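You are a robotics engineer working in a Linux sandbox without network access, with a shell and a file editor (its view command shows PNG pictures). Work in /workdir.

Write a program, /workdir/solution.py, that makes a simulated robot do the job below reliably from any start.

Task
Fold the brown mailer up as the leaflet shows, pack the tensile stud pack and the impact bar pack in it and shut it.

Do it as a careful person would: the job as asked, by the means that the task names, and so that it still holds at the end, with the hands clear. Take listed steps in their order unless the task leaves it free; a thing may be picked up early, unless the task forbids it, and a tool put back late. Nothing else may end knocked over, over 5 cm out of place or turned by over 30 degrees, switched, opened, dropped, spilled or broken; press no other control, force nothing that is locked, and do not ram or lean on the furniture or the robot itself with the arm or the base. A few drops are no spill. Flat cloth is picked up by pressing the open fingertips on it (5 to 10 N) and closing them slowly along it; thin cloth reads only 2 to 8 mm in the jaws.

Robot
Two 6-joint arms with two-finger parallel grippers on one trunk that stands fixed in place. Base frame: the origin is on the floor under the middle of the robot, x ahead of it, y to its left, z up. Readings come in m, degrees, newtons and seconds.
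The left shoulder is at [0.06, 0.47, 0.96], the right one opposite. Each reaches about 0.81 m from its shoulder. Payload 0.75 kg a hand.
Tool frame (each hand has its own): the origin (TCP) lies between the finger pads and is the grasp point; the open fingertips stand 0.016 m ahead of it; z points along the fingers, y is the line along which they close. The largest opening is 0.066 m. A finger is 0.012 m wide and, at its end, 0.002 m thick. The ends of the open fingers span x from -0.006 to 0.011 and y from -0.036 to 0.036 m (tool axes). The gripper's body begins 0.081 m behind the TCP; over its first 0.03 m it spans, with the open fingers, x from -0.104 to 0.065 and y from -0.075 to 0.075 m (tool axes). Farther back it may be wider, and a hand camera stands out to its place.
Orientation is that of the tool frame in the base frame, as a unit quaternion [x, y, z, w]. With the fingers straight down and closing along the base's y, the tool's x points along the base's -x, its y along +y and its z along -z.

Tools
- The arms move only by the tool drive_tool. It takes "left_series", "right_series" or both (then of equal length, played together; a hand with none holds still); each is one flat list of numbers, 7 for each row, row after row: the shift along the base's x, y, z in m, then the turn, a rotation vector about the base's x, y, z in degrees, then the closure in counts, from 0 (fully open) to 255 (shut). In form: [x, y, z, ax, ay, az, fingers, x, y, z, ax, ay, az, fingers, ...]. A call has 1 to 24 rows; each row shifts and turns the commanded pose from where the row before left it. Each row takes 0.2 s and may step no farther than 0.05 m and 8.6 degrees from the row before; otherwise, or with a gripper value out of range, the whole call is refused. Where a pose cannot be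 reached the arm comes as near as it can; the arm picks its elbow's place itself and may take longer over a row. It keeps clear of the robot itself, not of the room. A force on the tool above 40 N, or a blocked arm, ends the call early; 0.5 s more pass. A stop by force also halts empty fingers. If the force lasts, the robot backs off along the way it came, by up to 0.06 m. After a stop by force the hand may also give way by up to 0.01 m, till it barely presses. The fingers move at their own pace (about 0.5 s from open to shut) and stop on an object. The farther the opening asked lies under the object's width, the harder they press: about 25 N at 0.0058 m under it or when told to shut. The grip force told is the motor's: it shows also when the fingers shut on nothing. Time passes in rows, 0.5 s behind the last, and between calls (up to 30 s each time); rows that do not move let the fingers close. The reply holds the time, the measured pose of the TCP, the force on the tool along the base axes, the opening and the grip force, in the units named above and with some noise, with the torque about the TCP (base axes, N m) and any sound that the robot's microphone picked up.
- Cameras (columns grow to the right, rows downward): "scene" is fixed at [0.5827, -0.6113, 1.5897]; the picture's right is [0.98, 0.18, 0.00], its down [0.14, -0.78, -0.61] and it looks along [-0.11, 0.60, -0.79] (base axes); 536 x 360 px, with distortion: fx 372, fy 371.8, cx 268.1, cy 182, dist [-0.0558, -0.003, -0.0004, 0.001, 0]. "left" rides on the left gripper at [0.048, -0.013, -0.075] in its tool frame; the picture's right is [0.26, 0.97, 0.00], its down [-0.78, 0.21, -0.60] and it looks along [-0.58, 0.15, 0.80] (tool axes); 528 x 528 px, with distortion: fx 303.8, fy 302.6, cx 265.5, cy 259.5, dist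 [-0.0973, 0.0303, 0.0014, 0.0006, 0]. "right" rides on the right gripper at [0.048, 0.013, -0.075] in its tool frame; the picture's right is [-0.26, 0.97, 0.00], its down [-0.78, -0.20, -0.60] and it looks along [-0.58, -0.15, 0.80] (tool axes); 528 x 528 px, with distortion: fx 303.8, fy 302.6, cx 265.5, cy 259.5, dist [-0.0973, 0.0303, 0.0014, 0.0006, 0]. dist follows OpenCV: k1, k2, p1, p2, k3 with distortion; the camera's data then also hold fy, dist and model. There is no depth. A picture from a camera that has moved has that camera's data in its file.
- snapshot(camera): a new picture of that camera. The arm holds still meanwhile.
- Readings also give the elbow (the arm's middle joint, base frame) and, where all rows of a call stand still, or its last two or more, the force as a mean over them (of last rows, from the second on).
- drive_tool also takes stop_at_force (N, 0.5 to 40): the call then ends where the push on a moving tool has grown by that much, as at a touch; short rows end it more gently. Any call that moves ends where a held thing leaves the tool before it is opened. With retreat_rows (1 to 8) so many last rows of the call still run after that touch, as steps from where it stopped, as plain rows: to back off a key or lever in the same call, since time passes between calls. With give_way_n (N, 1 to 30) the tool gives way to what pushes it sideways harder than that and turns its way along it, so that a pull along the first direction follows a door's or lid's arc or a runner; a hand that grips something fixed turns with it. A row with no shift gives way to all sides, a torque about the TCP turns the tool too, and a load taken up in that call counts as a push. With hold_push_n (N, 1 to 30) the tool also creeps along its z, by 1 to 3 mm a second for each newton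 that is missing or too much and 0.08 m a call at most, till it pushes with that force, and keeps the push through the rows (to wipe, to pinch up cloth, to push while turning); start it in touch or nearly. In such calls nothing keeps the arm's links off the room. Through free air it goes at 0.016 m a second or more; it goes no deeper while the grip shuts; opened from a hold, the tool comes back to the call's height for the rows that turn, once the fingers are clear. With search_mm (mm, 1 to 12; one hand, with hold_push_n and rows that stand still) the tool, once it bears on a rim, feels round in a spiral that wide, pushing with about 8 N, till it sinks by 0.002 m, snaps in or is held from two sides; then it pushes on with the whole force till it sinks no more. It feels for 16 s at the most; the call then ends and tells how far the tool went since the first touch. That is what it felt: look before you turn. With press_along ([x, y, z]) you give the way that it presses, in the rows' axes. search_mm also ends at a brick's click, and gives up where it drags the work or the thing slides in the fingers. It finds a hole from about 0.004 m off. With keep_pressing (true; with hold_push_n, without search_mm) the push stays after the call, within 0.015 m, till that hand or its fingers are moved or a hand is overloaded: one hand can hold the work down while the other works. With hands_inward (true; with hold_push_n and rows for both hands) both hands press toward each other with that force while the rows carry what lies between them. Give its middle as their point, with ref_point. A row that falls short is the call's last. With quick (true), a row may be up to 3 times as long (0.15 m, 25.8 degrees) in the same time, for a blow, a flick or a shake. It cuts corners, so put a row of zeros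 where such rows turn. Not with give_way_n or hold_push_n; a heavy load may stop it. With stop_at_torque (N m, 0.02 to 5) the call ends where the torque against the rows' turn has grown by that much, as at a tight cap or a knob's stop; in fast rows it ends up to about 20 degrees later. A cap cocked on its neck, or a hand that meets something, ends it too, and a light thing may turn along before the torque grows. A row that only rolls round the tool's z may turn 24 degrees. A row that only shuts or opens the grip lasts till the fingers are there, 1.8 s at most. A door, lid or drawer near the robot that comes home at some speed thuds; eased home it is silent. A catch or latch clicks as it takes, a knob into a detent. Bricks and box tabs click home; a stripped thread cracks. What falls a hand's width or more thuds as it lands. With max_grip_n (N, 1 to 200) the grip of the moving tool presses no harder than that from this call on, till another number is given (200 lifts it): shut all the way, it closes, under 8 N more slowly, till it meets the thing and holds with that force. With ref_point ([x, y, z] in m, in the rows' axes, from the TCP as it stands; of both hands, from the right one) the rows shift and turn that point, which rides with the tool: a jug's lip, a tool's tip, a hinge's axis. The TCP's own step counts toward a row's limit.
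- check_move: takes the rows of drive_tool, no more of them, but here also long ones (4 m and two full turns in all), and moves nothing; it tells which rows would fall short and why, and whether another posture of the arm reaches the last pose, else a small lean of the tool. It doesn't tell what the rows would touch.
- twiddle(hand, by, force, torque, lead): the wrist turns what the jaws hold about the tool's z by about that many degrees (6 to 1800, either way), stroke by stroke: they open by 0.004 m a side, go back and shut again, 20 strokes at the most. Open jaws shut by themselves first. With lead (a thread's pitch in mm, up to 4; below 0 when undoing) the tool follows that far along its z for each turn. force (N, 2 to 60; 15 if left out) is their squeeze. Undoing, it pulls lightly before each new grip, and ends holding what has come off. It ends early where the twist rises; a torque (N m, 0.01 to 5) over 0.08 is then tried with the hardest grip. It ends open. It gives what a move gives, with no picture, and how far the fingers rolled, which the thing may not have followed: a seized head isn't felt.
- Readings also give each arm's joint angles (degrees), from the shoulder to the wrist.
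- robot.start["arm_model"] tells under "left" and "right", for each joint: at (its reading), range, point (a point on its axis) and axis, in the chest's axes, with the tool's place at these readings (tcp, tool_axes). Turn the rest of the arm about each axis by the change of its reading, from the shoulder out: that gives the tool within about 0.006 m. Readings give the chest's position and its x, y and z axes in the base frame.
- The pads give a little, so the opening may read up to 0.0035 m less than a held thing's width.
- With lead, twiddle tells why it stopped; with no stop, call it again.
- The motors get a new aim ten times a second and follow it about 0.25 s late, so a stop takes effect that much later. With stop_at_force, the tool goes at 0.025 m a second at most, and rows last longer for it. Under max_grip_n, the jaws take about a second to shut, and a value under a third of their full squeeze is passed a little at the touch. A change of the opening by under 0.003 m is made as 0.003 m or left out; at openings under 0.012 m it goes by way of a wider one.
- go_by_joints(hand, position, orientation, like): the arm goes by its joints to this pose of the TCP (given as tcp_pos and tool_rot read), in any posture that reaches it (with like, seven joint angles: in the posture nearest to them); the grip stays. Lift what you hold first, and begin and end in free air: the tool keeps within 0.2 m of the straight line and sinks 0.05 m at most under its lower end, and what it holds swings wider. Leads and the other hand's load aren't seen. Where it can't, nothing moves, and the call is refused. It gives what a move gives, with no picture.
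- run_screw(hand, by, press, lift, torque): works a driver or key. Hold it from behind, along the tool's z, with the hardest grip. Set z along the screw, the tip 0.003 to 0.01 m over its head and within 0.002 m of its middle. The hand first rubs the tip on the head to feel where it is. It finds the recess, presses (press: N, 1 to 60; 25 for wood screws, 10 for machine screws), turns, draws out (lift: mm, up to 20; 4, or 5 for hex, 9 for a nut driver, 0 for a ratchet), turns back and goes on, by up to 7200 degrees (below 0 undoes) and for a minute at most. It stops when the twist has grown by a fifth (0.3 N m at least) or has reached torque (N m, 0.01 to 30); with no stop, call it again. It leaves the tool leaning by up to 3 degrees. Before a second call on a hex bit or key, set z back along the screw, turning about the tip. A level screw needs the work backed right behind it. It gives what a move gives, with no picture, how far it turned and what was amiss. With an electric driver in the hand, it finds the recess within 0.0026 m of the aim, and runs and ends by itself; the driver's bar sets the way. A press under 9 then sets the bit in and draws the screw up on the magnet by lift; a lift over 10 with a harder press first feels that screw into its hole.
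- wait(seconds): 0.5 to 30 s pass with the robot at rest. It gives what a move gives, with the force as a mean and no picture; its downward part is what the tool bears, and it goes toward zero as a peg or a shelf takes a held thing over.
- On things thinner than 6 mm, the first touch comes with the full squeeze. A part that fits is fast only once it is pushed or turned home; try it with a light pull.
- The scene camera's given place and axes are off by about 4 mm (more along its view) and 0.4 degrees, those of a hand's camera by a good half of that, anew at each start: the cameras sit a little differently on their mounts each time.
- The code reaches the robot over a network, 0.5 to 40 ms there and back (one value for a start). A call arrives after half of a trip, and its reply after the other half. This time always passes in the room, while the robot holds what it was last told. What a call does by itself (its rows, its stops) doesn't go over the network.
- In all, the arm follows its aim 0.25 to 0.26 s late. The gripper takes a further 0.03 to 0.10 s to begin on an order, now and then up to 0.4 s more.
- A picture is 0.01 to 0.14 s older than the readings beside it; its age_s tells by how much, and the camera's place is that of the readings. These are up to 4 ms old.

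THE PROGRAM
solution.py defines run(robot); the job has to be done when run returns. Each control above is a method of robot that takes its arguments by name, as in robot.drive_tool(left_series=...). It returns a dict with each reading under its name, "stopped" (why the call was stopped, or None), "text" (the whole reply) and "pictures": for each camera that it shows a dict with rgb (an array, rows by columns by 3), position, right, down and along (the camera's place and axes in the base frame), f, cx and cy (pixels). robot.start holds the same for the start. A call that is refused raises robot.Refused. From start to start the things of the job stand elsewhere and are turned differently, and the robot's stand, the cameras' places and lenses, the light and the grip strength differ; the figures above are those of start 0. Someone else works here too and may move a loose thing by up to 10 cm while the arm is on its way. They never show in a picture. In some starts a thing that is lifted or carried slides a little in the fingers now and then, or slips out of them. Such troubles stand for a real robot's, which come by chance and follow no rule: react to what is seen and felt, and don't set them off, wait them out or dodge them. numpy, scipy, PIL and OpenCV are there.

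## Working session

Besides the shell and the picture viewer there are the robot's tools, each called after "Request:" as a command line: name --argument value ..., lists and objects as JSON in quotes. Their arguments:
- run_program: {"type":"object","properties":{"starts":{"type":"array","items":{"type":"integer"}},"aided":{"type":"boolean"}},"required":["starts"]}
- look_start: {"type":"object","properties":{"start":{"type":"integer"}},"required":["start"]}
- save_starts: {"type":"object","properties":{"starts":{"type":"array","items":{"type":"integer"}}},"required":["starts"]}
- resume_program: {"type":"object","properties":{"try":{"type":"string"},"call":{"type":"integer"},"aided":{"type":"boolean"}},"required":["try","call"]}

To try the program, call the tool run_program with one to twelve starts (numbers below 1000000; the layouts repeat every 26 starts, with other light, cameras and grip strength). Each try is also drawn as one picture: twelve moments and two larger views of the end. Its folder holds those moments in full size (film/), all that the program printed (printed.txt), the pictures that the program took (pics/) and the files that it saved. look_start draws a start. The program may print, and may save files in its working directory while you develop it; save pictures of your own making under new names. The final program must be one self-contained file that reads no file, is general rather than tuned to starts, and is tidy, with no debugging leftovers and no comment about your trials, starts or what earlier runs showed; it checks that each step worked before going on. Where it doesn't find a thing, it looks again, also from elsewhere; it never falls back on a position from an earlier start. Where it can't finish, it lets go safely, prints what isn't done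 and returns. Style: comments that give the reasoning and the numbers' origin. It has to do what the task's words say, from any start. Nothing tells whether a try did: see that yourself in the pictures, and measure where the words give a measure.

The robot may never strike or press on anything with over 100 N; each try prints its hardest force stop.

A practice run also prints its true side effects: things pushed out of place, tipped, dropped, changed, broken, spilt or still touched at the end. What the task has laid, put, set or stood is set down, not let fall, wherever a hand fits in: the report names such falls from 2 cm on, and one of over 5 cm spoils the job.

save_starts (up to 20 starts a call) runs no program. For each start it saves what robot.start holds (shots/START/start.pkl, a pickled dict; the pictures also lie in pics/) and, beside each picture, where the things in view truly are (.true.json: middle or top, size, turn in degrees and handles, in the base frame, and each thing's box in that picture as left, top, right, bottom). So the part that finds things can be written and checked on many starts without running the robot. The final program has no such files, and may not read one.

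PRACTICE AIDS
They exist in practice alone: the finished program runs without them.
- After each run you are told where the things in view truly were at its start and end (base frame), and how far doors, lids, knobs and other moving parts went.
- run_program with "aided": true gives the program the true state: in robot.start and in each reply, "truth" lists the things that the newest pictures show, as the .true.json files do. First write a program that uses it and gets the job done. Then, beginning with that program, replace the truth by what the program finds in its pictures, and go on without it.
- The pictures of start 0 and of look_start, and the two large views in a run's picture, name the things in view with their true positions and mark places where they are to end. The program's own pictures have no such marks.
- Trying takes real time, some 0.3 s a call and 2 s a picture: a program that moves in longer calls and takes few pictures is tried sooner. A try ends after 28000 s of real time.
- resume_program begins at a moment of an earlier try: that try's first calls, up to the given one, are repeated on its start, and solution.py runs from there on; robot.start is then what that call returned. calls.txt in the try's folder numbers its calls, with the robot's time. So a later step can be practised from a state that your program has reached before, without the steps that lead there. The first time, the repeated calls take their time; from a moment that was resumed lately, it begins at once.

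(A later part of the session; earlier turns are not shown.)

```bash
cd /workdir && ls && wc -l src/*.py && ls runs | tail -30
```

```text
__pycache__
b.sh
crop.sh
dev
ed.py
l.sh
last.sh
lg.sh
log.txt
mk.sh
mont.py
old
pics
rep.sh
runs
shots
solution.py
src
start0
sum.sh
view
   295 src/a_geometry.py
   420 src/b_robot.py
   378 src/c_planner.py
   336 src/d_vision.py
   290 src/e_looking.py
   672 src/f_folding.py
   226 src/g_placing.py
   646 src/h_packs.py
   183 src/i_closing.py
   110 src/j_job.py
  3556 total
113_start185
113_start186
113_start187
113_start188
113_start189
114_start181
115_start190
115_start191
115_start192
115_start193
115_start194
115_start195
115_start196
115_start197
115_start198
115_start199
115_start200
115_start201
116_start202
116_start203
116_start204
116_start205
116_start206
116_start207
116_start211
116_start212
116_start213
116_start224
116_start226
116_start252
```

```bash
cd /workdir && cat src/g_placing.py
```

```text
# ----------------------------------------------------------------------------------------------------------------------
# Where the mailer lies. The arms reach round it only in some places, so it is moved between the stages of the job.
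# ----------------------------------------------------------------------------------------------------------------------

STAGES = ('loosen', 'back', 'front', 'sides', 'close')
# The ranges (lowest, highest, tolerance) of x, y and yaw in which the planner finds room for a stage's moves.
WORKPLACES = dict(on_the_way=((260, 395, 10), (10, 200, 10), (-180, 180, 1)),
                  back=((240, 385, 10), (10, 235, 10), (-66, -8, 3)),
                  front=((335, 390, 8), (10, 210, 12), (-66, -46, 3)),
                  sides=((345, 385, 10), (25, 120, 10), (-94, -85, 2)),
                  close=((365, 385, 12), (35, 62, 10), (-88, -80, 3)))
PLACE_LOW, PLACE_STEP, PLACE_COUNT = vec(235, 5, -98), vec(10, 10, 4), (18, 24, 23)  # the places that are weighed


def laid(places, *points):
    """Points (x, y) of the box frame, with the mailer at each of these places (rows of x, y, yaw)."""
    x, y = vec(*points)[:, :2].T
    c, s = cos(places[:, 2:]), sin(places[:, 2:])
    return np.stack([places[:, :1] + c * x - s * y, places[:, 1:2] + s * x + c * y, 0 * c * x + BENCH_HEIGHT + 8], -1)


def footprint(angles):
    T = panel_poses(angles)
    points = np.vstack([apply(T[name], fill_points(panel.outline, 18, 999)) for name, panel in PANELS.items()])
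    return points[points[:, 2] < 25]


def low_things_gap(cell, places, *points):
    return np.min([box_gap(laid(places, *points), T, half + EZ * 20).min(1) for T, half in cell.low_things()], 0)


def plate_gap(places, ear):
    """By how much an ear misses the trunk's plate while its wall is folded."""
    points = np.vstack([card_points(IDENTITY, {PANELS[ear].parent: angle}, [ear]) for angle in range(30, 150, 6)])
    hull = cv2.convexHull(np.float32(points[points[:, 2] > 27, :2]))[:, 0]  # lower points pass under the plate
    return laid(places, *hull)[..., 0].min(1) - PLATE_EDGE


def place_cost(cell, places, stage):
    """How badly each of these places suits a stage."""
    def on_mat(*points):
        return apply(inverse(cell.mat), laid(places, *points))[..., :2]

    def beyond(value, tolerance, low=-np.inf, high=np.inf):
        return (outside(value, low, high) / tolerance) ** 2

    if stage == 'loosen':
        # Some spot of the front edge should overhang the mat and be clear of the trunk.
        spots = [(x, -FRONT_END) for x in FRONT_PRY_XS]
        x, y, _ = np.moveaxis(laid(places, *spots), -1, 0)
        cost = np.minimum(beyond(on_mat(*spots)[..., 1], 3, high=-221), 7) + beyond(x - .3 * np.maximum(y, 0), 5, 205)
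        return cost.min(1) + np.minimum(place_cost(cell, places, 'back'), 8)
    cost = sum(beyond(value, tolerance, *span) for value, (*span, tolerance) in zip(places.T, WORKPLACES[stage]))
    # The base has to rest on the bench, and on the mat where it is held down.
    cost = (cost + beyond(on_mat((BASE_X, -BASE_Y), (-BASE_X, -BASE_Y))[..., 1].min(1), 15, BENCH_EDGE - 30)
            + beyond(on_mat((60, 0), (-60, 0))[..., 1].min(1), 10, BENCH_EDGE + 20)
            + beyond(abs(on_mat((0, 0))[:, 0]).max(1), 25, high=160))
    if stage == 'back':  # the hand works at the wing's edge, between the leaflet and its own shoulder
        edge = wing_edge().point
        return (cost + beyond(on_mat(edge)[:, 0, 1], 5, high=118) + beyond(plate_gap(places, LEFT.back_ear), 10, -8)
                + beyond(norm(laid(places, edge)[:, 0, :2] - SHOULDER['left'][:2], axis=1), 10, 240))
    # The lid leans back towards the leaflet.
    cost = cost + beyond(on_mat((-137, 140), (137, 140))[..., 1].max(1), 10, high=215 if stage == 'front' else 170)
    if stage == 'front':
        cost = (cost + beyond(places @ (1, 1, 3), 15, 0, 344) + beyond(plate_gap(places, LEFT.front_ear), 2, 8)
                + beyond(low_things_gap(cell, places, (80, -135)), 8, 25))
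    if stage == 'sides':  # an edge right at the mat's rim is hard to pry
        at_rim = abs(abs(on_mat((SIDE_END, 0), (-SIDE_END, 0))).max(2) - 193) < 11
        cost = cost + 1.5 * at_rim.sum(1) + beyond(low_things_gap(cell, places, (235, 0)), 10, 30)
    return cost


def choose_place(cell, stages, shunned):
    """The way to where the mailer should lie for the first of these stages, and for the later ones if that costs
    little: no pose if it can stay, else one or two. `shunned` holds (pose, cost) of places found wanting."""
    here, outline = place_of(cell.box), footprint(cell.angles)
    places = PLACE_LOW + PLACE_STEP * np.indices(PLACE_COUNT).reshape(3, -1).T
    gaps = np.concatenate([low_things_gap(cell, some, *outline) for some in np.array_split(places, 20)])
    gap_here = low_things_gap(cell, here[None], *outline)[0]

    def apart(a, b):
        return norm((a - b) * (1, 1, 2.5), axis=-1)

    def cost_of(rows):
        now, *later = [place_cost(cell, rows, stage) for stage in stages]
        return (now + sum(np.minimum(cost, 3) * .6 for cost in later)
                + sum(c * np.exp(-(apart(rows, place_of(T)) / 30) ** 2) for T, c in shunned))

    def passes(a, b):
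        """Whether the straight way keeps off the board and the packs."""
        way = np.moveaxis((a + (b - a) * np.linspace(.1, 1, 10)[:, None, None] - PLACE_LOW) / PLACE_STEP, -1, 0)
        least = ndimage.map_coordinates(gaps.reshape(PLACE_COUNT), way, order=1, mode='nearest').min(0)
        return least >= min(gap_here - 1.5, 10)

    cost = cost_of(places) + (outside(gaps, 20) / 8) ** 2 + BLOCKED * (gaps < 5) + 2 + apart(places, here) / 150
    staying = cost_of(here[None])[0] + (outside(gap_here, 12) / 8) ** 2 * (cell.angles['back'] > 60)
    stopovers = places[passes(here, places) & (place_cost(cell, places, 'on_the_way') < 2)]
    for i in np.argsort(cost)[:300]:
        if cost[i] >= staying:
            break
        if passes(here, places[i][None])[0]:
            return [cell.lying_at(*places[i])]
        via = stopovers[passes(stopovers, places[i])]
        if len(via):
            return [cell.lying_at(*via[(apart(via, here) + apart(via, places[i])).argmin()]), cell.lying_at(*places[i])]
    return []


def rehearse(cell, stage, box):
    """The planner's cost for a stage's tightest move, with the mailer at this pose and the arms parked."""
    ahead = copy.copy(cell)
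    ahead.box, ahead.arms = box, {hand: copy.copy(arm) for hand, arm in cell.arms.items()}
    for hand, arm in ahead.arms.items():
        arm.q_goal = arm.chain.posture(PARK[hand]) - arm.offset
    if stage == 'loosen':
        return plan_front_pry(ahead).cost
    if stage == 'front':
        return plan_front_sweep(ahead).cost * .8  # the sum of two hands' costs
    ways = []
    if stage == 'back':
        ways = [('left', heave_way(6, 0)), ('left', back_way(38, 0))]
    if stage == 'sides':
        ways = [(side.hand, ear_way(ahead, side, name)) for side in SIDES for name in open_ears(ahead, side)]
    return max((plan_turning(ahead, hand, way, avoid=()).cost for hand, way in ways), default=0)


def slide_blank(cell, target):
    """Both hands press on the flat blank and slide it: card on the mat has a friction of 0.35, fingers on card more."""
    start, press, hands = cell.box, 13, [Hand(cell, name) for name in HANDS]
    steps = int(norm(apply(target - start, (EX * 128, -EX * 128)), axis=1).max() / 25) + 1
    boxes = [between(start, target, share) for share in np.linspace(0, 1, steps + 1)]
    routes, avoid = [], ()
    for hand, side in zip(hands, SIDES):
        spots = [(side.sign * x, y, abs(x - 128) / 30 + abs(y) / 40) for x in (30, 70, 128, 185) for y in (-30, 0, 30)]
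        way = [hold_way(spots, force=press, box=box)[k]
               for box, k in ((start, 0), (start, 2), (boxes[steps // 2], 2), (target, 2), (target, 0))]
        routes.append(hand.plan(way, rigid=True, avoid=avoid))
        avoid = hand.room_for(routes[-1][:2])
    spots, seats, drags = [route[1].point for route in routes], [], np.zeros((2, 3))
    for hand, route, spot in zip(hands, routes, spots):
        hand.arrive(route[:1])
        if not seats:
            glance(cell, hand.other.name)
        touch_down(hand, spot, press)
        seats.append(inverse(start) @ hand.pose_at((*spot[:2], hand.point[2])))
    for before, after in zip(boxes, boxes[1:]):
        goals = {}
        for hand, spot, seat, drag in zip(hands, spots, seats, drags):
            way = apply(after - before, spot) @ start[:3, :3]
            force = .35 * press * way / max(norm(way), 4) + drag - EZ * press
            goals[hand.name] = [Goal(between(before, after, .15) @ seat, force), Goal(after @ seat, force)]
        cell.move(goals, speed=40)
        drags = np.clip(drags + [.5 * (hand.force - hand.arm.push @ start[:3, :3]) * LEVEL for hand in hands], -2, 2)
    for arm in cell.arms.values():
        arm.q_goal = arm.q
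    cell.move({hand: [Goal(arm.goal, -EZ * press), Goal(arm.goal, ZERO), Goal(arm.goal @ shift(-EZ * 15)),
                      Goal(arm.goal @ shift(-EZ * 70))] for hand, arm in cell.arms.items()}, speed=80, free=True)
    cell.box = target
    look(cell, slack=30)


def tow_way(cell, target):
    """The mailer is taken by its front wall once that stands, else by its lid, and moved just clear of the mat."""
    states = [({}, shift(EZ * rise) @ between(cell.box, target, share))
              for share, rise in ((0, 0), (0, 2.5), (.33, 2.5), (.67, 2.5), (1, 2.5), (1, 0))]
    away = [(back, ZERO) for back in (0, 35, 70)]
    if cell.angles['front'] > 65:
        grasps = [((x, -99), (sin(g), cos(g)), (g / 30) ** 2 + abs(x) / 60)
                  for x in (-55, -28, 28, 55) for g in range(-50, 51, 10)]
        return pinch_way(cell, 'front', grasps, states, away)
    grasps = [((sign * 60, 226), (-sign * sin(g), -cos(g)), (g / 40) ** 2)
              for sign in (-1, 1) for g in range(-20, 81, 10)]
    return pinch_way(cell, 'lid', grasps, states, away, (100, 60), touch=('tuck',) + WINGS)


def tow_mailer(cell, target):
    """Moves the mailer with either hand, all the way or as far as one grasp allows."""
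    options = []
    for share in (1, .66, .4):
        for name in HANDS:
            goal = between(cell.box, target, share)
            route = plan_rigid(cell, name, tow_way(cell, goal), avoid=())
            options.append((route.cost + 40 * (1 - share), Hand(cell, name), route, goal))
        if min(option[0] for option in options) < 25:
            break
    cost, hand, route, goal = min(options, key=lambda option: option[0])
    need(cost < 1.5 * BLOCKED, 'there is no room to take hold of the mailer', NoRoom)
    hand.other.park()
    close_in(hand, route, hand.name)
    hand.follow(route[3:9], 70, turn=20, free=True, hold=1)
    cell.box = goal
    hand.release()
    hand.follow(route[10:], 80, free=True)
    look(cell, slack=20)


def close_in(hand, route, watcher):
    """Takes hold of a panel along the first stations of a pinch_way."""
    hand.arrive(route[:2])
    glance(hand.cell, watcher)
    hand.follow(route[2:3], 80, free=True)
    hand.settle()
    hand.pinch()


def position(cell, stage, shunned):
    if stage == 'close' and cell.angles['lid'] > 25:  # the lid already covers the wall to take hold of
        return
    shunned, moves = list(shunned), 0
    while moves < 5:
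        way = choose_place(cell, STAGES[STAGES.index(stage):], shunned)
        target = way[-1] if way else cell.box
        if len(shunned) < 7 and not any(np.allclose(target, T) for T, _ in shunned):
            cost = rehearse(cell, stage, target)
            if cost > 70:
                shunned.append((target, min(cost - 50, 200) / 6))
                continue
        if not way:
            return
        try:
            (tow_mailer if cell.angles['back'] > 60 else slide_blank)(cell, way[0])
        except NoRoom:
            shunned.append((target, 25))
        moves += 1
```

```bash
cd /workdir && cat src/b_robot.py
```

```text
# ----------------------------------------------------------------------------------------------------------------------
# The arms
# ----------------------------------------------------------------------------------------------------------------------

HANDS = ('left', 'right')
OTHER = {'left': 'right', 'right': 'left'}
SHOULDER = {'left': vec(60, 470, 960), 'right': vec(60, -470, 960)}
JOINTS = [0, 1, 3, 4, 5, 6]  # of the seven joints in the readings, the third never moves
OPEN = 66.
TIP = vec(4.5, 0, 16)  # the middle between the fingertips, in the tool frame
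DOWN = frame(-EZ, EY)
PARK = {'left': pose(DOWN, (330, 300, 1020)), 'right': pose(DOWN, (330, -300, 1020))}  # out of the scene camera's way

# The servos act as springs with dry friction. These figures per joint are fitted to how far the joints trail their aim.
STIFFNESS = vec(1.45, 4.6, 4.3, .5, 1.25, .2)  # N m per degree
SAG = vec(0, .118, .132, .36, .36, 0)  # degrees per N m of the links' weight
FRICTION = vec(.305, .219, .391, .111, .096, .324)  # degrees of lag without load
LOAD_FRICTION = vec(0, .4, .11, .3, .26, 0)  # more degrees of lag for each degree of sag
SERVO_NOISE = vec(.09, .1, .15, .2, .17, .22)  # degrees that this model leaves unexplained


def closure_for(opening):
    return float(np.clip(255 * (1 - opening / OPEN), 0, 255))


class Chain:
    """An arm's kinematics, from robot.start['arm_model']."""

    def __init__(self, model, chest):
        self.zero = np.array(model['at'])[JOINTS]
        self.limits = np.array(model['range'])[JOINTS]
        self.points = np.array(model['point'])[JOINTS] * 1000 + chest
        self.axes = np.array([unit(model['axis'][j]) for j in JOINTS])
        self.tool = pose(nearest_rotation(np.array(model['tool_axes']).T), np.array(model['tcp']) * 1000 + chest)

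    def moved(self, T):
        chain = copy.copy(self)
        chain.points, chain.axes, chain.tool = apply(T, self.points), self.axes @ T[:3, :3].T, T @ self.tool
        return chain

    def links(self, q):
        """The tool's pose, and a point on and the direction of each joint's axis."""
        T, points, axes = IDENTITY, [], []
        for point, axis, angle in zip(self.points, self.axes, q - self.zero):
            points.append(apply(T, point))
            axes.append(T[:3, :3] @ axis)
            T = T @ about(point, axis * angle)
        return T @ self.tool, np.array(points), np.array(axes)

    def pose(self, q):
        return self.links(q)[0]

    def jacobian(self, q):
        T, points, axes = self.links(q)
        return T, np.vstack([np.radians(np.cross(axes, T[:3, 3] - points).T), axes.T])

    def levers(self, q, point):
        """Each joint's torque (N m) for a newton along x, y and z at a point of the tool."""
        T, points, axes = self.links(q)
        return np.cross(axes, apply(T, point) - points) / 1000

    def weight_torques(self, q):
        """Upper arm, forearm and hand count as point masses of 0.8, 1.11 and 1.12 kg."""
        T, points, axes = self.links(q)
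        upper = unit(points[2] - points[1])
        masses = ((points[1] + 226 * upper - 24 * np.cross(axes[1], upper), .8, 1),
                  (points[2] + (points[4] - points[2]) * .49, 1.11, 2), (apply(T, (0, 0, -106)), 1.12, 5))
        return sum((np.cross(centre - points, -EZ * 9.81e-3 * mass) * axes).sum(1) * (np.arange(6) <= last_joint)
                   for centre, mass, last_joint in masses)

    def solve(self, target, q):
        """The joint angles near q that reach the target, and the error that is left."""
        for _ in range(60):
            T, J = self.jacobian(q)
            error = difference(T, target)
            if abs(error).max() < 1e-3:
                break
            step = np.linalg.solve(J.T @ J + 1e-4 * np.eye(6), J.T @ error)
            q = q + step / max(1, abs(step).max() / 15)
        return q, abs(error).max()

    def postures(self, T):
        """Closed form for many tool poses at once: joint angles, wrist and elbow points, and the reach to spare."""
        tool, points, axes = self.links(np.zeros(6))
        shoulder, ahead = points[1], np.cross(axes[1], EZ)
        upper, fore = points[2] - shoulder, points[4] - points[2]
        a, b = norm(upper), norm(fore)
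        wrist = T[:, :3, :3] @ apply(inverse(tool), points[4]) + T[:, :3, 3]
        d = wrist - shoulder
        azimuth = np.degrees(np.arctan2(d @ axes[1], d @ ahead))
        level = np.hypot(d @ axes[1], d @ ahead)
        span, dip = np.hypot(level, d[:, 2]), np.arctan2(-d[:, 2], level)
        upper_dip = dip - np.arccos(np.clip((span ** 2 + a * a - b * b) / (2 * span * a), -1, 1))
        fore_dip = dip + np.arccos(np.clip((span ** 2 + b * b - a * a) / (2 * span * b), -1, 1))
        upper_turn = np.degrees(upper_dip - np.arctan2(-upper[2], upper @ ahead))
        fore_turn = np.degrees(fore_dip - np.arctan2(-fore[2], fore @ ahead))
        waist = spin(EZ, azimuth)
        E = np.column_stack([axes[3], axes[4], np.cross(axes[3], axes[4])])
        M = E.T @ np.swapaxes(waist @ spin(axes[1], fore_turn), 1, 2) @ T[:, :3, :3] @ tool[:3, :3].T @ E
        roll_pitch_roll = np.degrees([np.arctan2(M[:, 1, 0], -M[:, 2, 0]), np.arccos(np.clip(M[:, 0, 0], -1, 1)),
                                      np.arctan2(M[:, 0, 1], M[:, 0, 2])])
        q = np.column_stack([azimuth * axes[0][2], upper_turn, fore_turn - upper_turn, *roll_pitch_roll])
        elbow = shoulder + a * (np.cos(upper_dip)[:, None] * (waist @ ahead) - np.sin(upper_dip)[:, None] * EZ)
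        return q, wrist, elbow, a + b - span

    def posture(self, T):
        return self.postures(T[None])[0][0]


class Arm:
    """One arm. The joints are commanded ahead of their goal by what sag, friction and a wanted push will take."""

    def __init__(self, hand, start):
        self.hand = hand
        self.nominal = self.chain = Chain(start['arm_model'][hand], np.array(start['chest position']) * 1000)
        self.offset = np.zeros(6)  # true joint angles less their readings; `chain` and `offset` get calibrated
        self.read(start)
        self.camera = Camera(start['pictures'][hand])
        self.camera_mount = inverse(self.reported) @ self.camera.pose
        self.sent = self.command = self.reported  # the robot's commanded pose now, and after the rows being built
        self.q_goal, self.closure = self.q, 0
        self.point, self.push = TIP, ZERO  # the point of the tool at work, and the force that it is to exert
        self.pinching = False
        self.adrift = False  # whether `sent` has become uncertain
        # A Kalman filter for each joint follows its bias (degrees) and its friction (a factor on the model's).
        self.servo = np.c_[np.zeros(6), np.ones(6)]
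        self.servo_cov = np.tile(np.diag([.2, .25]) ** 2, (6, 1, 1))
        self.friction = FRICTION
        self.q_stuck = self.q  # where each joint last came to rest
        self.direction, self.stroke, self.travelled = np.zeros(6), np.zeros(6), 0.

    def read(self, reply):
        """Takes in the readings. The joint angles are rounded, so the finer pose reading refines them."""
        R = Rotation.from_quat(reply[self.hand + '_tool_rot']).as_matrix()
        self.reported = pose(R, np.array(reply[self.hand + '_tcp_pos']) * 1000)
        q = np.array(reply[self.hand + '_joint angles'])[JOINTS]
        T, J = self.nominal.jacobian(q)
        weight = vec(10, 10, 10, 15, 15, 15)  # one over the readings' steps, like the 30 of the joints below
        J = J * weight[:, None]
        self.q = q + np.linalg.solve(J.T @ J + 30 ** 2 * np.eye(6), J.T @ (difference(T, self.reported) * weight))
        self.opening, self.squeeze = reply[self.hand + '_grip_width'] * 1000, reply[self.hand + '_grip_force']

    @property
    def pose(self):
        return self.chain.pose(self.q + self.offset)

    @property
    def goal(self):
        return self.chain.pose(self.q_goal + self.offset)

    @property
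    def goal_opening(self):
        return OPEN * (1 - self.closure / 255)

    @property
    def miss(self):
        return norm(apply(self.pose, TIP) - apply(self.goal, TIP))

    @property
    def force(self):
        """The force exerted, from the joints' deflection. Each joint counts by how well its friction is known."""
        weight = 1 / (STIFFNESS * vec(.15, .5, .4, .3, .25, .3))
        levers = self.chain.levers(self.q + self.offset, self.point) * weight[:, None]
        return self.push + np.linalg.lstsq(levers, STIFFNESS * (self.q_goal - self.q) * weight, rcond=None)[0]

    def reaches(self, T):
        q, _, _, spare = self.chain.postures(T[None])
        return spare[0] > 2 and not outside(q[0] - self.offset, *(self.chain.limits + (.2, -.2)).T).any()

    def row_to_pose(self, T):
        q, error = self.chain.solve(T, self.q_goal + self.offset)
        q = q - self.offset
        need(error < .5 and not outside(q, *self.chain.limits.T).any(), f'the {self.hand} arm cannot reach there')
        return self.row_to_joints(q)

    def row_to_joints(self, q):
        """Friction opposes each joint's last motion, so this keeps track of its direction."""
        step = q - self.q_stuck
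        moves = abs(step) > (.03, .03, .04, .1, .1, .2)
        direction = np.where(moves, np.sign(step), self.direction)
        self.stroke = np.where(direction == self.direction, self.stroke, 0) + abs(step) * moves
        self.direction, self.q_stuck = direction, np.where(moves, q, self.q_stuck)
        self.travelled += abs(q - self.q_goal)[:5].max()
        self.q_goal = q
        return self.row()

    def row(self):
        """The commanded pose and closure that bring about the present goal and push."""
        q = self.q_goal + self.offset
        give = self.chain.levers(q, self.point) @ self.push / STIFFNESS
        sag = -SAG * self.chain.weight_torques(q)
        self.friction = self.direction * (FRICTION + LOAD_FRICTION * abs(sag + give * SAG * STIFFNESS))
        self.command = self.nominal.pose(self.q_goal + sag + self.servo[:, 0] + self.friction * self.servo[:, 1] + give)
        return self.same_row()

    def same_row(self):
        return self.command, self.closure

    def halt(self):
        """At a stop the robot drops its command and holds the arm where it is."""
        self.sent = self.nominal.pose(self.q - SAG * self.chain.weight_torques(self.q + self.offset))
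        self.adrift = True

    def rest(self):
        self.q_goal = self.q_stuck = self.q
        self.push, self.stroke, self.command = ZERO, np.zeros(6), self.sent

    def learn(self):
        """Updates the servo model after a move through free air."""
        self.adrift |= bool(self.miss > 14 or abs(self.servo[:, 0]).max() > 1.5)  # more than friction explains
        if not self.adrift:
            self.servo_cov[:, 0, 0] += min(self.travelled, 60) * .0005 + .0002  # the bias changes with the posture
            self.travelled = 0.
            for j in np.flatnonzero(self.stroke > .3):  # only a joint that has broken loose shows its friction
                H, P = vec(1, self.friction[j]), self.servo_cov[j]
                gain = P @ H / (H @ P @ H + SERVO_NOISE[j] ** 2)
                self.servo[j] += gain * np.clip(self.q_goal[j] - self.q[j], -.8, .8)
                P -= np.outer(gain, H @ P)
        self.q_stuck, self.stroke = self.q, np.zeros(6)

    def anchor(self, T):
        """Starts afresh from a commanded pose that is known exactly."""
        self.sent, self.adrift = T, False
        self.rest()
        self.servo[:, 0] = self.servo_cov[:, 0] = self.servo_cov[:, :, 0] = 0
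        self.servo_cov[:, 0, 0] = .2 ** 2


# ----------------------------------------------------------------------------------------------------------------------
# The robot and what it knows of its workplace
# ----------------------------------------------------------------------------------------------------------------------

BENCH_HEIGHT = 741.4  # of the blank's mid-plane, as a first guess for the calibration
MAT_SIZE = vec(400, 400)
BOARD_SIZE = vec(150, 200, 10)
BENCH_EDGE, BENCH_END = -235, 600  # y and x of the bench's edges from the middle of the mat, which is square to them
ROWS_PER_CALL, ROW_SHIFT, ROW_TURN, ROW_TIME = 24, 49., 8.5, .2  # just within the limits of drive_tool

Goal = namedtuple('Goal', 'pose force opening', defaults=(None, None))  # a force is in the box frame; None keeps it
Solid = namedtuple('Solid', 'pose half_size')


class Cell:
    def __init__(self, robot):
        self.robot = robot
        self.arms = {hand: Arm(hand, robot.start) for hand in HANDS}
        self.scene_correction = IDENTITY  # leads from the scene camera's given pose to its calibrated one
        self.box = upright((0, 0, BENCH_HEIGHT), 0)
        self.angles = dict.fromkeys(CREASES, 0.)
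        self.mat = self.board = self.board_home = None  # poses of their top faces
        self.board_pushed = ZERO
        self.packs = []
        self.latched = set()  # the sides whose tabs are home, by their hands
        self.clicks = 0
        self.tab_presses = 0
        self.lid_pressed = False
        self.holder = None  # the hand that holds the mailer while the other works, and its downward push
        self.carrying = False
        # After a stop by force the step goes on more gently, after a row that fell short with wider margins.
        self.ease, self.wariness = 1., 0

    def lying_at(self, x, y, yaw):
        return upright((x, y, self.box[2, 3]), yaw)

    def angles_with(self, changes):
        return {**self.angles, **changes}

    def tall_things(self):
        """The leaflet's stand rises from just behind the mat and leans back by 25 degrees."""
        if self.mat is None:
            return []
        return [Solid(self.mat @ pose(rot(-25 * EX), (0, 216, 0)) @ shift((0, 50, 148)), vec(300, 50, 150))]

    def low_things(self):
        if self.board is None:
            return []
        board = Solid(self.board @ shift(-EZ * BOARD_SIZE / 2), BOARD_SIZE / 2)
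        return [board] + [pack.solid for pack in self.packs if pack.seen and not pack.packed]

    def call(self, control, **arguments):
        reply = getattr(self.robot, control)(**arguments)
        if 'left_tcp_pos' in reply:
            for arm in self.arms.values():
                arm.read(reply)
        self.clicks += sum(line.count('click') for line in reply['text'].split('\n') if line.startswith('heard'))
        return reply

    def wait(self, seconds):
        self.call('wait', seconds=seconds)

    def drive(self, rows, **options):
        """Plays each hand's rows (commanded pose, closure), cut into steps and calls of the allowed size."""
        paths = {hand: [(self.arms[hand].sent, 0)] for hand in rows}
        length = 0
        for row in zip(*rows.values()):
            steps = np.array([difference(path[-1][0], T) for path, (T, _) in zip(paths.values(), row)])
            parts = int(max(norm(steps[:, :3], axis=1).max() / ROW_SHIFT, norm(steps[:, 3:], axis=1).max() / ROW_TURN))
            parts += 1
            length += parts
            for path, (T, closure) in zip(paths.values(), row):
                path += [(between(path[-1][0], T, (k + 1) / parts), closure) for k in range(parts)]
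        for first in range(0, length, ROWS_PER_CALL):
            last = min(first + ROWS_PER_CALL, length)
            series = {hand + '_series': self.series(path[first:last + 1]) for hand, path in paths.items()}
            reply = self.call('drive_tool', **series, **options)
            for hand, path in paths.items():
                self.arms[hand].sent = path[last][0]
            left_over = self.after_stop(reply, paths, first, length) or self.after_shortfall(reply, paths, first)
            if left_over:
                return self.drive(left_over, **options)

    @staticmethod
    def series(path):
        return [float(x) for (A, _), (B, closure) in zip(path, path[1:])
                for x in (*(difference(A, B) / (1000, 1000, 1000, 1, 1, 1)).round(7), closure)]

    def after_stop(self, reply, paths, first, length):
        """Card that slides out from between the jaws also stops a call; then the remaining rows are returned."""
        reason = reply['stopped']
        if not reason:
            return None
        for arm in self.arms.values():
            arm.halt()
        if 'held thing' in reason and not self.carrying:
            k = min(first + int(re.search(r'row (\d+)', reason)[1]) + 1, length)
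            return {hand: paths[hand][k:] if hand in paths else [arm.same_row()] * (length + 1 - k)
                    for hand, arm in self.arms.items()}
        for arm in self.arms.values():
            arm.rest()
        self.ease = max(.7, self.ease * .87)
        raise Setback(reason.split(';')[0])

    def after_shortfall(self, reply, paths, first):
        """A row that falls short ends its call. Near a joint limit that is slight, and the remaining rows follow."""
        shortfalls = re.findall(r'(left|right) hand out of reach[^(]*\(row (\d+): ([^;]*); '
                                r'short by ([\d.]+) m and ([\d.]+) deg', reply['text'])
        if not shortfalls:
            return None
        k = first + int(shortfalls[0][1])
        for hand, path in paths.items():
            self.arms[hand].sent = path[k][0]
        slight = True
        for hand, _, why, metres, degrees in shortfalls:
            arm = self.arms[hand]
            back = difference(arm.sent, paths[hand][k - 1][0])
            way, turn = (v * min(1, most / (norm(v) + 1e-9))
                         for v, most in ((back[:3], float(metres) * 1000), (back[3:], float(degrees))))
            arm.sent, arm.adrift = pose(rot(turn) @ arm.sent[:3, :3], arm.sent[:3, 3] + way), True
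            slight &= 'posture' in why and float(metres) < .004 and float(degrees) < 7
        if slight:
            return {hand: path[k + 1:] for hand, path in paths.items()}
        for hand in paths:
            self.arms[hand].rest()
        self.wariness = min(self.wariness + 6, 12)
        raise Setback('a row fell short: ' + shortfalls[0][2])

    def move(self, goals, speed=150., turn=30., hold=0, free=False):
        """Moves each hand's working point straight from goal to goal. `free` says that it ends touching nothing."""
        rows = {hand: [] for hand in goals}
        for leg in zip(*goals.values()):
            legs = [(self.arms[hand], self.arms[hand].goal, goal) for hand, goal in zip(goals, leg)]
            seconds = max(max(norm(apply(goal.pose, TIP) - apply(start, TIP)) / speed,
                              norm(difference(start, goal.pose)[3:]) / turn) for _, start, goal in legs)
            count = max(1, int(np.ceil(seconds / ROW_TIME - 1e-6)))
            for arm, start, goal in legs:
                push, closure, point = arm.push, arm.closure, shift(arm.point)
                for share in np.arange(1, count + 1) / count:
                    if goal.force is not None:
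                        arm.push = push + share * (self.box[:3, :3] @ goal.force - push)
                    if goal.opening is not None:
                        arm.closure = closure + share * (closure_for(goal.opening) - closure)
                    T = between(start @ point, goal.pose @ point, share) @ inverse(point)
                    rows[arm.hand].append(arm.row_to_pose(T))
                    if self.holder and self.holder[0] not in goals:
                        # The holder takes up most of the sideways push, and the mat's friction the rest.
                        holder = self.arms[self.holder[0]]
                        holder.push = -EZ * self.holder[1] - .7 * arm.push * LEVEL
                        rows.setdefault(holder.hand, []).append(holder.row())
        self.drive({hand: row + [self.arms[hand].same_row()] * hold for hand, row in rows.items()})
        if free:
            for hand in goals:
                self.arms[hand].learn()

    def anchor(self, hand):
        """Rows are relative, so a doubt about the commanded pose stays until go_by_joints sets it outright."""
        arm = self.arms[hand]
        here = arm.reported
        for way in (EZ * 15, -here[:3, 2] * 30, (EZ + unit(SHOULDER[hand] - here[:3, 3])) * 30):
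            T = shift(way) @ here
            try:
                self.call('go_by_joints', hand=hand, position=(T[:3, 3] / 1000).tolist(),
                          orientation=Rotation.from_matrix(T[:3, :3]).as_quat().tolist(),
                          like=np.insert(arm.q, 2, 0).tolist())
            except self.robot.Refused:
                continue
            return arm.anchor(T)

    def hand_camera(self, hand, T, opening=OPEN):
        """A hand's camera with the tool at T, and what hides its view."""
        arm, other = self.arms[hand], self.arms[OTHER[hand]]
        camera = copy.copy(arm.camera)
        camera.hand, camera.pose = hand, T @ arm.camera_mount
        camera.clear_pixels = pixels_beside_fingers(camera, T, opening)
        camera.blockers = swept_balls(other, [(other.pose, other.opening)])
        return camera

    def snapshot(self, name):
        picture = self.call('snapshot', camera=name)['pictures'][name]
        if name in self.arms:
            arm = self.arms[name]
            camera = self.hand_camera(name, arm.pose, arm.opening)
            camera.q = arm.q
        else:
            camera = Camera(picture)
            camera.pose = self.scene_correction @ camera.pose
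            camera.blockers = np.vstack([swept_balls(arm, [(arm.pose, arm.opening)]) for arm in self.arms.values()])
        camera.image = cv2.GaussianBlur(picture['rgb'].astype(np.float32), (0, 0), .7)  # against the grain
        return camera
```

```bash
cd /workdir && cat runs/116_start252/printed.txt | head -50; ls runs/116_start252 | head; grep -n "slide_blank" runs/116_start252/log.txt | head -80
```

```text
Stopped: there is no room at the front wall. Not done: loosen the front wall; raise the back wall; raise the front wall; fold the right ears in; fold the left ears in; roll the right wall in; roll the left wall in; pack the tensile stud pack; pack the impact bar pack; fold the wings in; tuck the flap in; shut the lid.
calls.txt
film
film.png
log.txt
pics
printed.txt
solution.py
state_104.pkl
state_134.pkl
state_166.pkl
123:167 travel:1048<arrive:1065<slide_blank:2532 l [-37.2  93.4 131.7] e[17.  35.9 65.5] F[ 57.7 -13.2 -89.6] w0
124:168 travel:1048<arrive:1065<slide_blank:2532 l [-55.8  56.9  65.3] e[-1.7 -0.6 -0.9] F[0.3 0.8 3.7] w0
126:171 touch_down:1735<slide_blank:2535<position:2612 l [-69.9  30.2   9.4] e[ 0.1  0.2 -0.5] F[-0.2 -0.8 -3.9] w0
127:172 touch_down:1737<slide_blank:2535<position:2612 l [-71.   29.1   3.8] e[-1.  -0.9  0. ] F[ 0.1  0.1 -2.4] w0
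128:173 touch_down:1738<slide_blank:2535<position:2612 l [-70.8  29.3   3. ] e[-0.8 -0.7 -0.8] F[ 0.8  1.1 -8.7] w0
129:174 travel:1048<arrive:1065<slide_blank:2532 r [146.1 -10.7  68.4] e[-0.6  0.1 -0.8] F[ 0.5 -0.8  2.5] w0
130:175 touch_down:1735<slide_blank:2535<position:2612 r [128.1   1.    9.8] e[0.1 1.  1.2] F[-0.2  0.5 -0.2] w0
131:176 settle:1059<touch_down:1736<slide_blank:2535 r [1.272e+02 1.000e-01 7.800e+00] e[-0.8  0.1 -0.8] F[ 0.2 -0.4 -0.5] w0
132:177 touch_down:1737<slide_blank:2535<position:2612 r [127.4  -1.2   2.6] e[-0.6 -1.2 -0.1] F[-0.1  0.4 -1.5] w0
133:178 touch_down:1738<slide_blank:2535<position:2612 r [127.4  -1.1   2. ] e[-0.6 -1.1 -0.6] F[  0.3  -0.  -10.4] w0
134:179 slide_blank:2543<position:2612 l [-64.9  41.8   3.3] e[-1.  -0.7  0.2] F[ 5.   5.9 -3.2] w0 r [130.2 -16.1   2.4] e[2.6 0.  0.4] F[ -0.8  -4.  -12.7] w0
135:180 slide_blank:2543<position:2612 l [-56.   55.2   3.1] e[0.4 1.  0. ] F[ 6.7  5.8 -0.8] w0 r [130.3 -29.3   2.3] e[5.9 2.6 0.3] F[ -2.5  -4.6 -13.7] w0
136:181 slide_blank:2543<position:2612 l [-45.8  69.2   3.1] e[1.7 4.4 0.1] F[ 6.7  4.2 -2. ] w0 r [123.9 -46.2   2.2] e[5.1 0.6 0.2] F[ -4.3  -3.3 -15.7] w0
137:182 slide_blank:2543<position:2612 l [-36.6  77.9   3.3] e[1.1 3.7 0.2] F[ 7.4  3.5 -3.9] w0 r [114.7 -60.    2.4] e[4.2 0.5 0.4] F[ -6.1  -1.3 -16.7] w0
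138:183 slide_blank:2547<position:2612 l [-8.8 90.4 66.1] e[-0.3 -0.1  0. ] F[0.1 0.3 3.8] w0 r [125.5 -78.3  69.4] e[1.1 0.8 0.3] F[ 0.  -1.2  0. ] w0
144:190 travel:1048<arrive:1065<slide_blank:2532 l [-94.3  82.1 151.1] e[22.9 33.3 81.9] F[  44.9    3.2 -149.8] w0
145:191 travel:1048<arrive:1065<slide_blank:2532 l [-117.8   48.5   68.3] e[-0.6 -0.3 -0.9] F[-0.3  0.1  3.6] w0
147:194 touch_down:1735<slide_blank:2535<position:2612 l [-127.9   30.     9.7] e[ 0.1 -0.   1.1] F[ 0.5  0.  -3.6] w0
148:195 touch_down:1737<slide_blank:2535<position:2612 l [-128.9   28.9    2.6] e[-0.9 -1.1 -0. ] F[ 0.1  0.2 -2. ] w0
149:196 touch_down:1738<slide_blank:2535<position:2612 l [-129.    29.     2.1] e[-1.  -1.  -0.6] F[  0.3   0.6 -10.4] w0
150:197 travel:1048<arrive:1065<slide_blank:2532 r [141.1  -0.4  69.1] e[ 2.2 -0.4 -2.2] F[ 0.8 -1.4  1.9] w0
151:198 touch_down:1735<slide_blank:2535<position:2612 r [127.3   1.4   8.4] e[-0.7  1.4  0.2] F[ 0.3 -0.3  0.5] w0
152:199 settle:1059<touch_down:1736<slide_blank:2535 r [ 1.282e+02 -1.000e-01  7.600e+00] e[ 0.2 -0.1 -0.5] F[-1.3  1.5 -0.7] w0
153:200 touch_down:1737<slide_blank:2535<position:2612 r [127.7  -1.    2.6] e[-0.3 -1.   0.5] F[ 1.4 -1.3  1.2] w0
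154:201 touch_down:1738<slide_blank:2535<position:2612 r [128.3  -1.2   2.1] e[ 0.3 -1.2 -0. ] F[ -0.3   0.5 -13.3] w0
155:202 slide_blank:2543<position:2612 l [-125.3   53.2    2.1] e[-0.7 -0.3  0. ] F[ 2.4  5.9 -8.4] w0 r [124.  -23.9   2.2] e[ 2.3 -1.1  0.1] F[ -5.3  -0.6 -18.3] w0
156:203 slide_blank:2547<position:2612 l [-109.5   69.6   68.7] e[1.2 0.3 0. ] F[-0.4  0.2  2.8] w0 r [134.1 -26.5  72.1] e[-0.2 -1.5  0.6] F[-0.9  1.3 -0.9] w0
163:211 travel:1048<arrive:1065<slide_blank:2532 l [-114.6   40.5   89.3] e[ 7.9  9.2 23.6] F[ -0.5 -19.7 -75.2] w0
164:212 travel:1048<arrive:1065<slide_blank:2532 l [-124.3   30.7   65. ] e[-1.9 -0.6 -0.8] F[ 1.  -0.3 -3.3] w0
166:215 touch_down:1735<slide_blank:2535<position:2612 l [-128.6   -0.2    9.5] e[-0.6 -0.2  0.1] F[-0.2 -1.1 -3.5] w0
167:216 touch_down:1737<slide_blank:2535<position:2612 l [-1.274e+02 -1.000e-01  3.800e+00] e[ 0.6 -0.1  0.4] F[-0.3  0.2  0.3] w0
168:217 touch_down:1738<slide_blank:2535<position:2612 l [-1.275e+02  1.000e-01  3.000e+00] e[ 0.5  0.1 -0.4] F[  0.3   0.9 -10.1] w0
169:218 travel:1048<arrive:1065<slide_blank:2532 r [128.8  -8.4  74.3] e[ 0.8 -8.4  2.9] F[ 13.3 -11.4 -18.7] w0
170:219 travel:1048<arrive:1065<slide_blank:2532 r [128.2  -0.6  70.7] e[ 0.2 -0.6 -0.7] F[-1.8  1.5 -1.5] w0
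171:220 touch_down:1735<slide_blank:2535<position:2612 r [129.   -0.3   7.6] e[ 1.  -0.3  0.2] F[ 1.5 -1.2  2.5] w0
172:221 touch_down:1737<slide_blank:2535<position:2612 r [127.4   0.8   1.5] e[-0.6  0.8  0.1] F[-0.9  0.7 -1.6] w0
173:222 touch_down:1738<slide_blank:2535<position:2612 r [127.4   0.9   1.3] e[-0.6  0.9 -0.1] F[ -0.6   0.4 -14.2] w0
174:223 slide_blank:2543<position:2612 l [-129.     2.4    3.3] e[ 0.9 -0.4  0.3] F[-0.7  6.5 -6. ] w0 r [125.7  -5.    1.2] e[-0.3 -0.1 -0. ] F[ -1.3  -4.8 -14.5] w0
175:224 slide_blank:2547<position:2612 l [-121.2   33.1   65.5] e[ 0.8  0.  -0.3] F[-0.9 -0.2  1.8] w0 r [124.6  -4.4  72.5] e[-1.9 -0.3  1.2] F[-1.9  1.7 -3.7] w0
181:231 travel:1048<arrive:1065<slide_blank:2532 l [-55.6  54.6  65.5] e[-1.5 -2.9 -0.1] F[0.2 1.  3.5] w0
183:234 touch_down:1735<slide_blank:2535<position:2612 l [-68.6  30.7   8.3] e[ 1.4  0.7 -0.9] F[-1.3 -1.  -0.8] w0
184:235 settle:1059<touch_down:1736<slide_blank:2535 l [-70.1  29.2   9.1] e[-0.1 -0.8 -0.1] F[0.4 0.7 1.4] w0
185:236 touch_down:1737<slide_blank:2535<position:2612 l [-69.8  30.3   4.2] e[0.2 0.3 1. ] F[-0.6 -0.8 -3.1] w0
186:237 touch_down:1738<slide_blank:2535<position:2612 l [-69.3  30.8   3.1] e[ 0.7  0.8 -0.1] F[ -1.4  -1.3 -13.8] w0
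187:238 travel:1048<arrive:1065<slide_blank:2532 r [139.8   1.1  69. ] e[ 0.9  1.1 -2.3] F[-0.7  0.1 -0.7] w0
188:239 touch_down:1735<slide_blank:2535<position:2612 r [128.    0.7   8.3] e[0.  0.7 0.1] F[-3.5  2.3 -4.5] w0
189:240 touch_down:1737<slide_blank:2535<position:2612 r [128.    0.    2.4] e[-0.   0.   0.2] F[ 1.3 -1.   0.1] w0
190:241 touch_down:1738<slide_blank:2535<position:2612 r [1.281e+02 1.000e-01 2.000e+00] e[ 0.1  0.1 -0.2] F[  1.9  -1.3 -10.1] w0
191:242 slide_blank:2543<position:2612 l [-53.5  21.2   3.3] e[2.1 1.2 0.3] F[ -0.   -5.5 -15.3] w0 r [144.6   2.2   2. ] e[ 0.7 -1.5 -0. ] F[ 5.   1.3 -7. ] w0
192:243 slide_blank:2543<position:2612 l [-41.1  11.    3.3] e[-0.1  1.1  0.2] F[  0.6  -5.8 -16.1] w0 r [159.1   4.9   2.2] e[-0.3 -2.6  0.2] F[ 6.2  1.1 -6.1] w0
193:244 slide_blank:2543<position:2612 l [-26.4   0.1   3.3] e[-0.5  0.3  0.2] F[  1.6  -5.4 -16.1] w0 r [175.    9.    2.2] e[ 1.  -2.   0.2] F[ 6.   1.5 -6.2] w0
194:245 slide_blank:2543<position:2612 l [-10.8 -10.1   3.3] e[-0.3  0.3  0.2] F[  2.2  -4.8 -15.4] w0 r [189.3  13.4   2.1] e[ 1.1 -1.1  0.1] F[ 5.6  2.  -6.9] w0
195:246 slide_blank:2543<position:2612 l [  6.  -21.7   3.5] e[ 0.7 -0.9  0.5] F[  3.   -3.7 -14.5] w0 r [205.   17.9   2. ] e[3.2 0.  0. ] F[ 5.3  1.8 -6.6] w0
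196:247 slide_blank:2543<position:2612 l [ 21.6 -30.4   3.4] e[0.2 0.7 0.4] F[  2.9  -4.6 -16.6] w0 r [217.8  21.    2. ] e[ 3.  0. -0.] F[ 5.3  1.8 -5.6] w0
197:248 slide_blank:2543<position:2612 l [ 39.3 -41.9   3.5] e[ 1.4 -0.6  0.5] F[  2.3  -4.3 -14.8] w0 r [231.9  23.9   1.9] e[ 4.7  0.1 -0.1] F[ 4.2  2.3 -5.3] w0
198:249 slide_blank:2547<position:2612 l [40.6 -7.8 65.3] e[ 0.3  2.1 -0.5] F[ 0.6 -0.7 -2.3] w0 r [240.3  28.1  71.8] e[ 0.1 -0.4  0.5] F[ 2.1 -2.1  3.4] w0
204:256 travel:1048<arrive:1065<slide_blank:2532 l [-106.5   64.5   60.9] e[ 0.9 -1.1 -0.3] F[0.2 1.1 2.9] w0
206:259 touch_down:1735<slide_blank:2535<position:2612 l [-127.5   30.    11.3] e[ 0.5 -0.   0.7] F[ 0.6 -0.3 -2.1] w0
207:260 touch_down:1737<slide_blank:2535<position:2612 l [-128.    29.5    4.5] e[-0.  -0.5 -0. ] F[0.5 0.6 1.5] w0
208:261 touch_down:1738<slide_blank:2535<position:2612 l [-127.9   29.6    3.8] e[ 0.1 -0.4 -0.8] F[ 0.6  1.  -8.7] w0
209:262 travel:1048<arrive:1065<slide_blank:2532 r [149.5   1.2  69.2] e[-0.2  1.2 -0.3] F[-0.4  1.1 -0.7] w0
210:263 touch_down:1735<slide_blank:2535<position:2612 r [128.2  -1.1   8.9] e[ 0.2 -1.1  0. ] F[ 1.2 -2.2  4.1] w0
211:264 touch_down:1737<slide_blank:2535<position:2612 r [ 1.283e+02 -1.000e-01  3.300e+00] e[ 0.3 -0.1  0.3] F[-0.2 -0.1 -1.9] w0
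212:265 touch_down:1738<slide_blank:2535<position:2612 r [ 1.285e+02 -1.000e-01  2.500e+00] e[ 0.5 -0.1 -0.4] F[ -0.4   1.  -12.2] w0
213:266 slide_blank:2543<position:2612 l [-139.9   54.4    3.8] e[ 0.9  3.2 -0. ] F[ 1.7  4.5 -5.1] w0 r [116.3   7.2   2.7] e[3.8 3.4 0.2] F[ -6.8   2.7 -18. ] w0
214:267 slide_blank:2543<position:2612 l [-151.9   77.5    3.6] e[ 1.3  5.2 -0.2] F[ 2.2  3.9 -3.7] w0 r [99.7 12.1  2.6] e[3.3 4.5 0.1] F[ -7.1   2.1 -14.3] w0
215:268 slide_blank:2543<position:2612 l [-162.5   97.6    3.6] e[ 2.3  4.5 -0.2] F[ 0.7  3.6 -5.1] w0 r [82.4 15.3  3. ] e[2.7 3.7 0.4] F[ -7.7   2.2 -15.6] w0
216:269 slide_blank:2543<position:2612 l [-174.2  118.5    3.6] e[ 1.8  4.8 -0.2] F[ 1.8  4.  -1.1] w0 r [62.6 18.6  2.9] e[0.2 3.  0.4] F[ -6.8   1.8 -14.4] w0
217:270 slide_blank:2543<position:2612 l [-185.3  140.7    3.9] e[1.3 6.7 0.1] F[ 1.2  2.3 -4.6] w0 r [43.2 21.   3. ] e[-1.3  1.2  0.4] F[ -7.1   2.9 -17. ] w0
218:271 slide_blank:2543<position:2612 l [-194.6  159.5    3.6] e[ 2.   5.6 -0.2] F[-0.5  1.2 -6. ] w0 r [25.3 26.8  2.9] e[-0.8  2.5  0.4] F[ -8.    4.4 -18.5] w0
219:272 slide_blank:2543<position:2612 l [-203.1  173.5    3.4] e[ 3.2 -0.  -0.4] F[ 0.2  3.5 -7.2] w0 r [ 9.3 32.2  2.9] e[2.2 3.3 0.4] F[ -9.2   5.5 -20.3] w0
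220:273 slide_blank:2547<position:2612 l [-168.3  195.1   60.7] e[0.5 0.2 0.2] F[0.2 0.1 0.3] w0 r [30.1 23.6 71.3] e[1.2 1.3 1.9] F[-0.4 -0.1 -0.4] w0
237:290 travel:1048<arrive:1065<slide_blank:2532 l [-122.7   30.2   64.9] e[-0.2 -1.1 -1.2] F[-0.1  1.1  4.4] w0
239:293 touch_down:1735<slide_blank:2535<position:2612 l [-129.1   -0.6   10.2] e[-1.1 -0.6  0.4] F[-0.4 -0.7 -0.1] w0
240:294 settle:1059<touch_down:1736<slide_blank:2535 l [-128.8   -1.1    9.5] e[-0.8 -1.1 -0.2] F[0.3 0.5 0.3] w0
241:295 settle:1059<touch_down:1736<slide_blank:2535 l [-127.3   -0.2   10.3] e[ 0.7 -0.2  0.6] F[ 0.5  0.6 -2.8] w0
242:296 touch_down:1737<slide_blank:2535<position:2612 l [-127.4   -0.2    4. ] e[ 0.6 -0.2  0.3] F[ 0.4  0.2 -4.2] w0
243:297 touch_down:1738<slide_blank:2535<position:2612 l [-127.2    0.5    2.8] e[ 0.8  0.5 -0.9] F[ -0.4  -0.3 -13.2] w0
244:298 travel:1048<arrive:1065<slide_blank:2532 r [139.4  -0.2  71.4] e[ 0.4 -0.2  0.1] F[-0.2  0.1 -0.2] w0
245:299 touch_down:1735<slide_blank:2535<position:2612 r [127.2   0.4   8.6] e[-0.8  0.4  0.4] F[-2.7  2.  -2.6] w0
```

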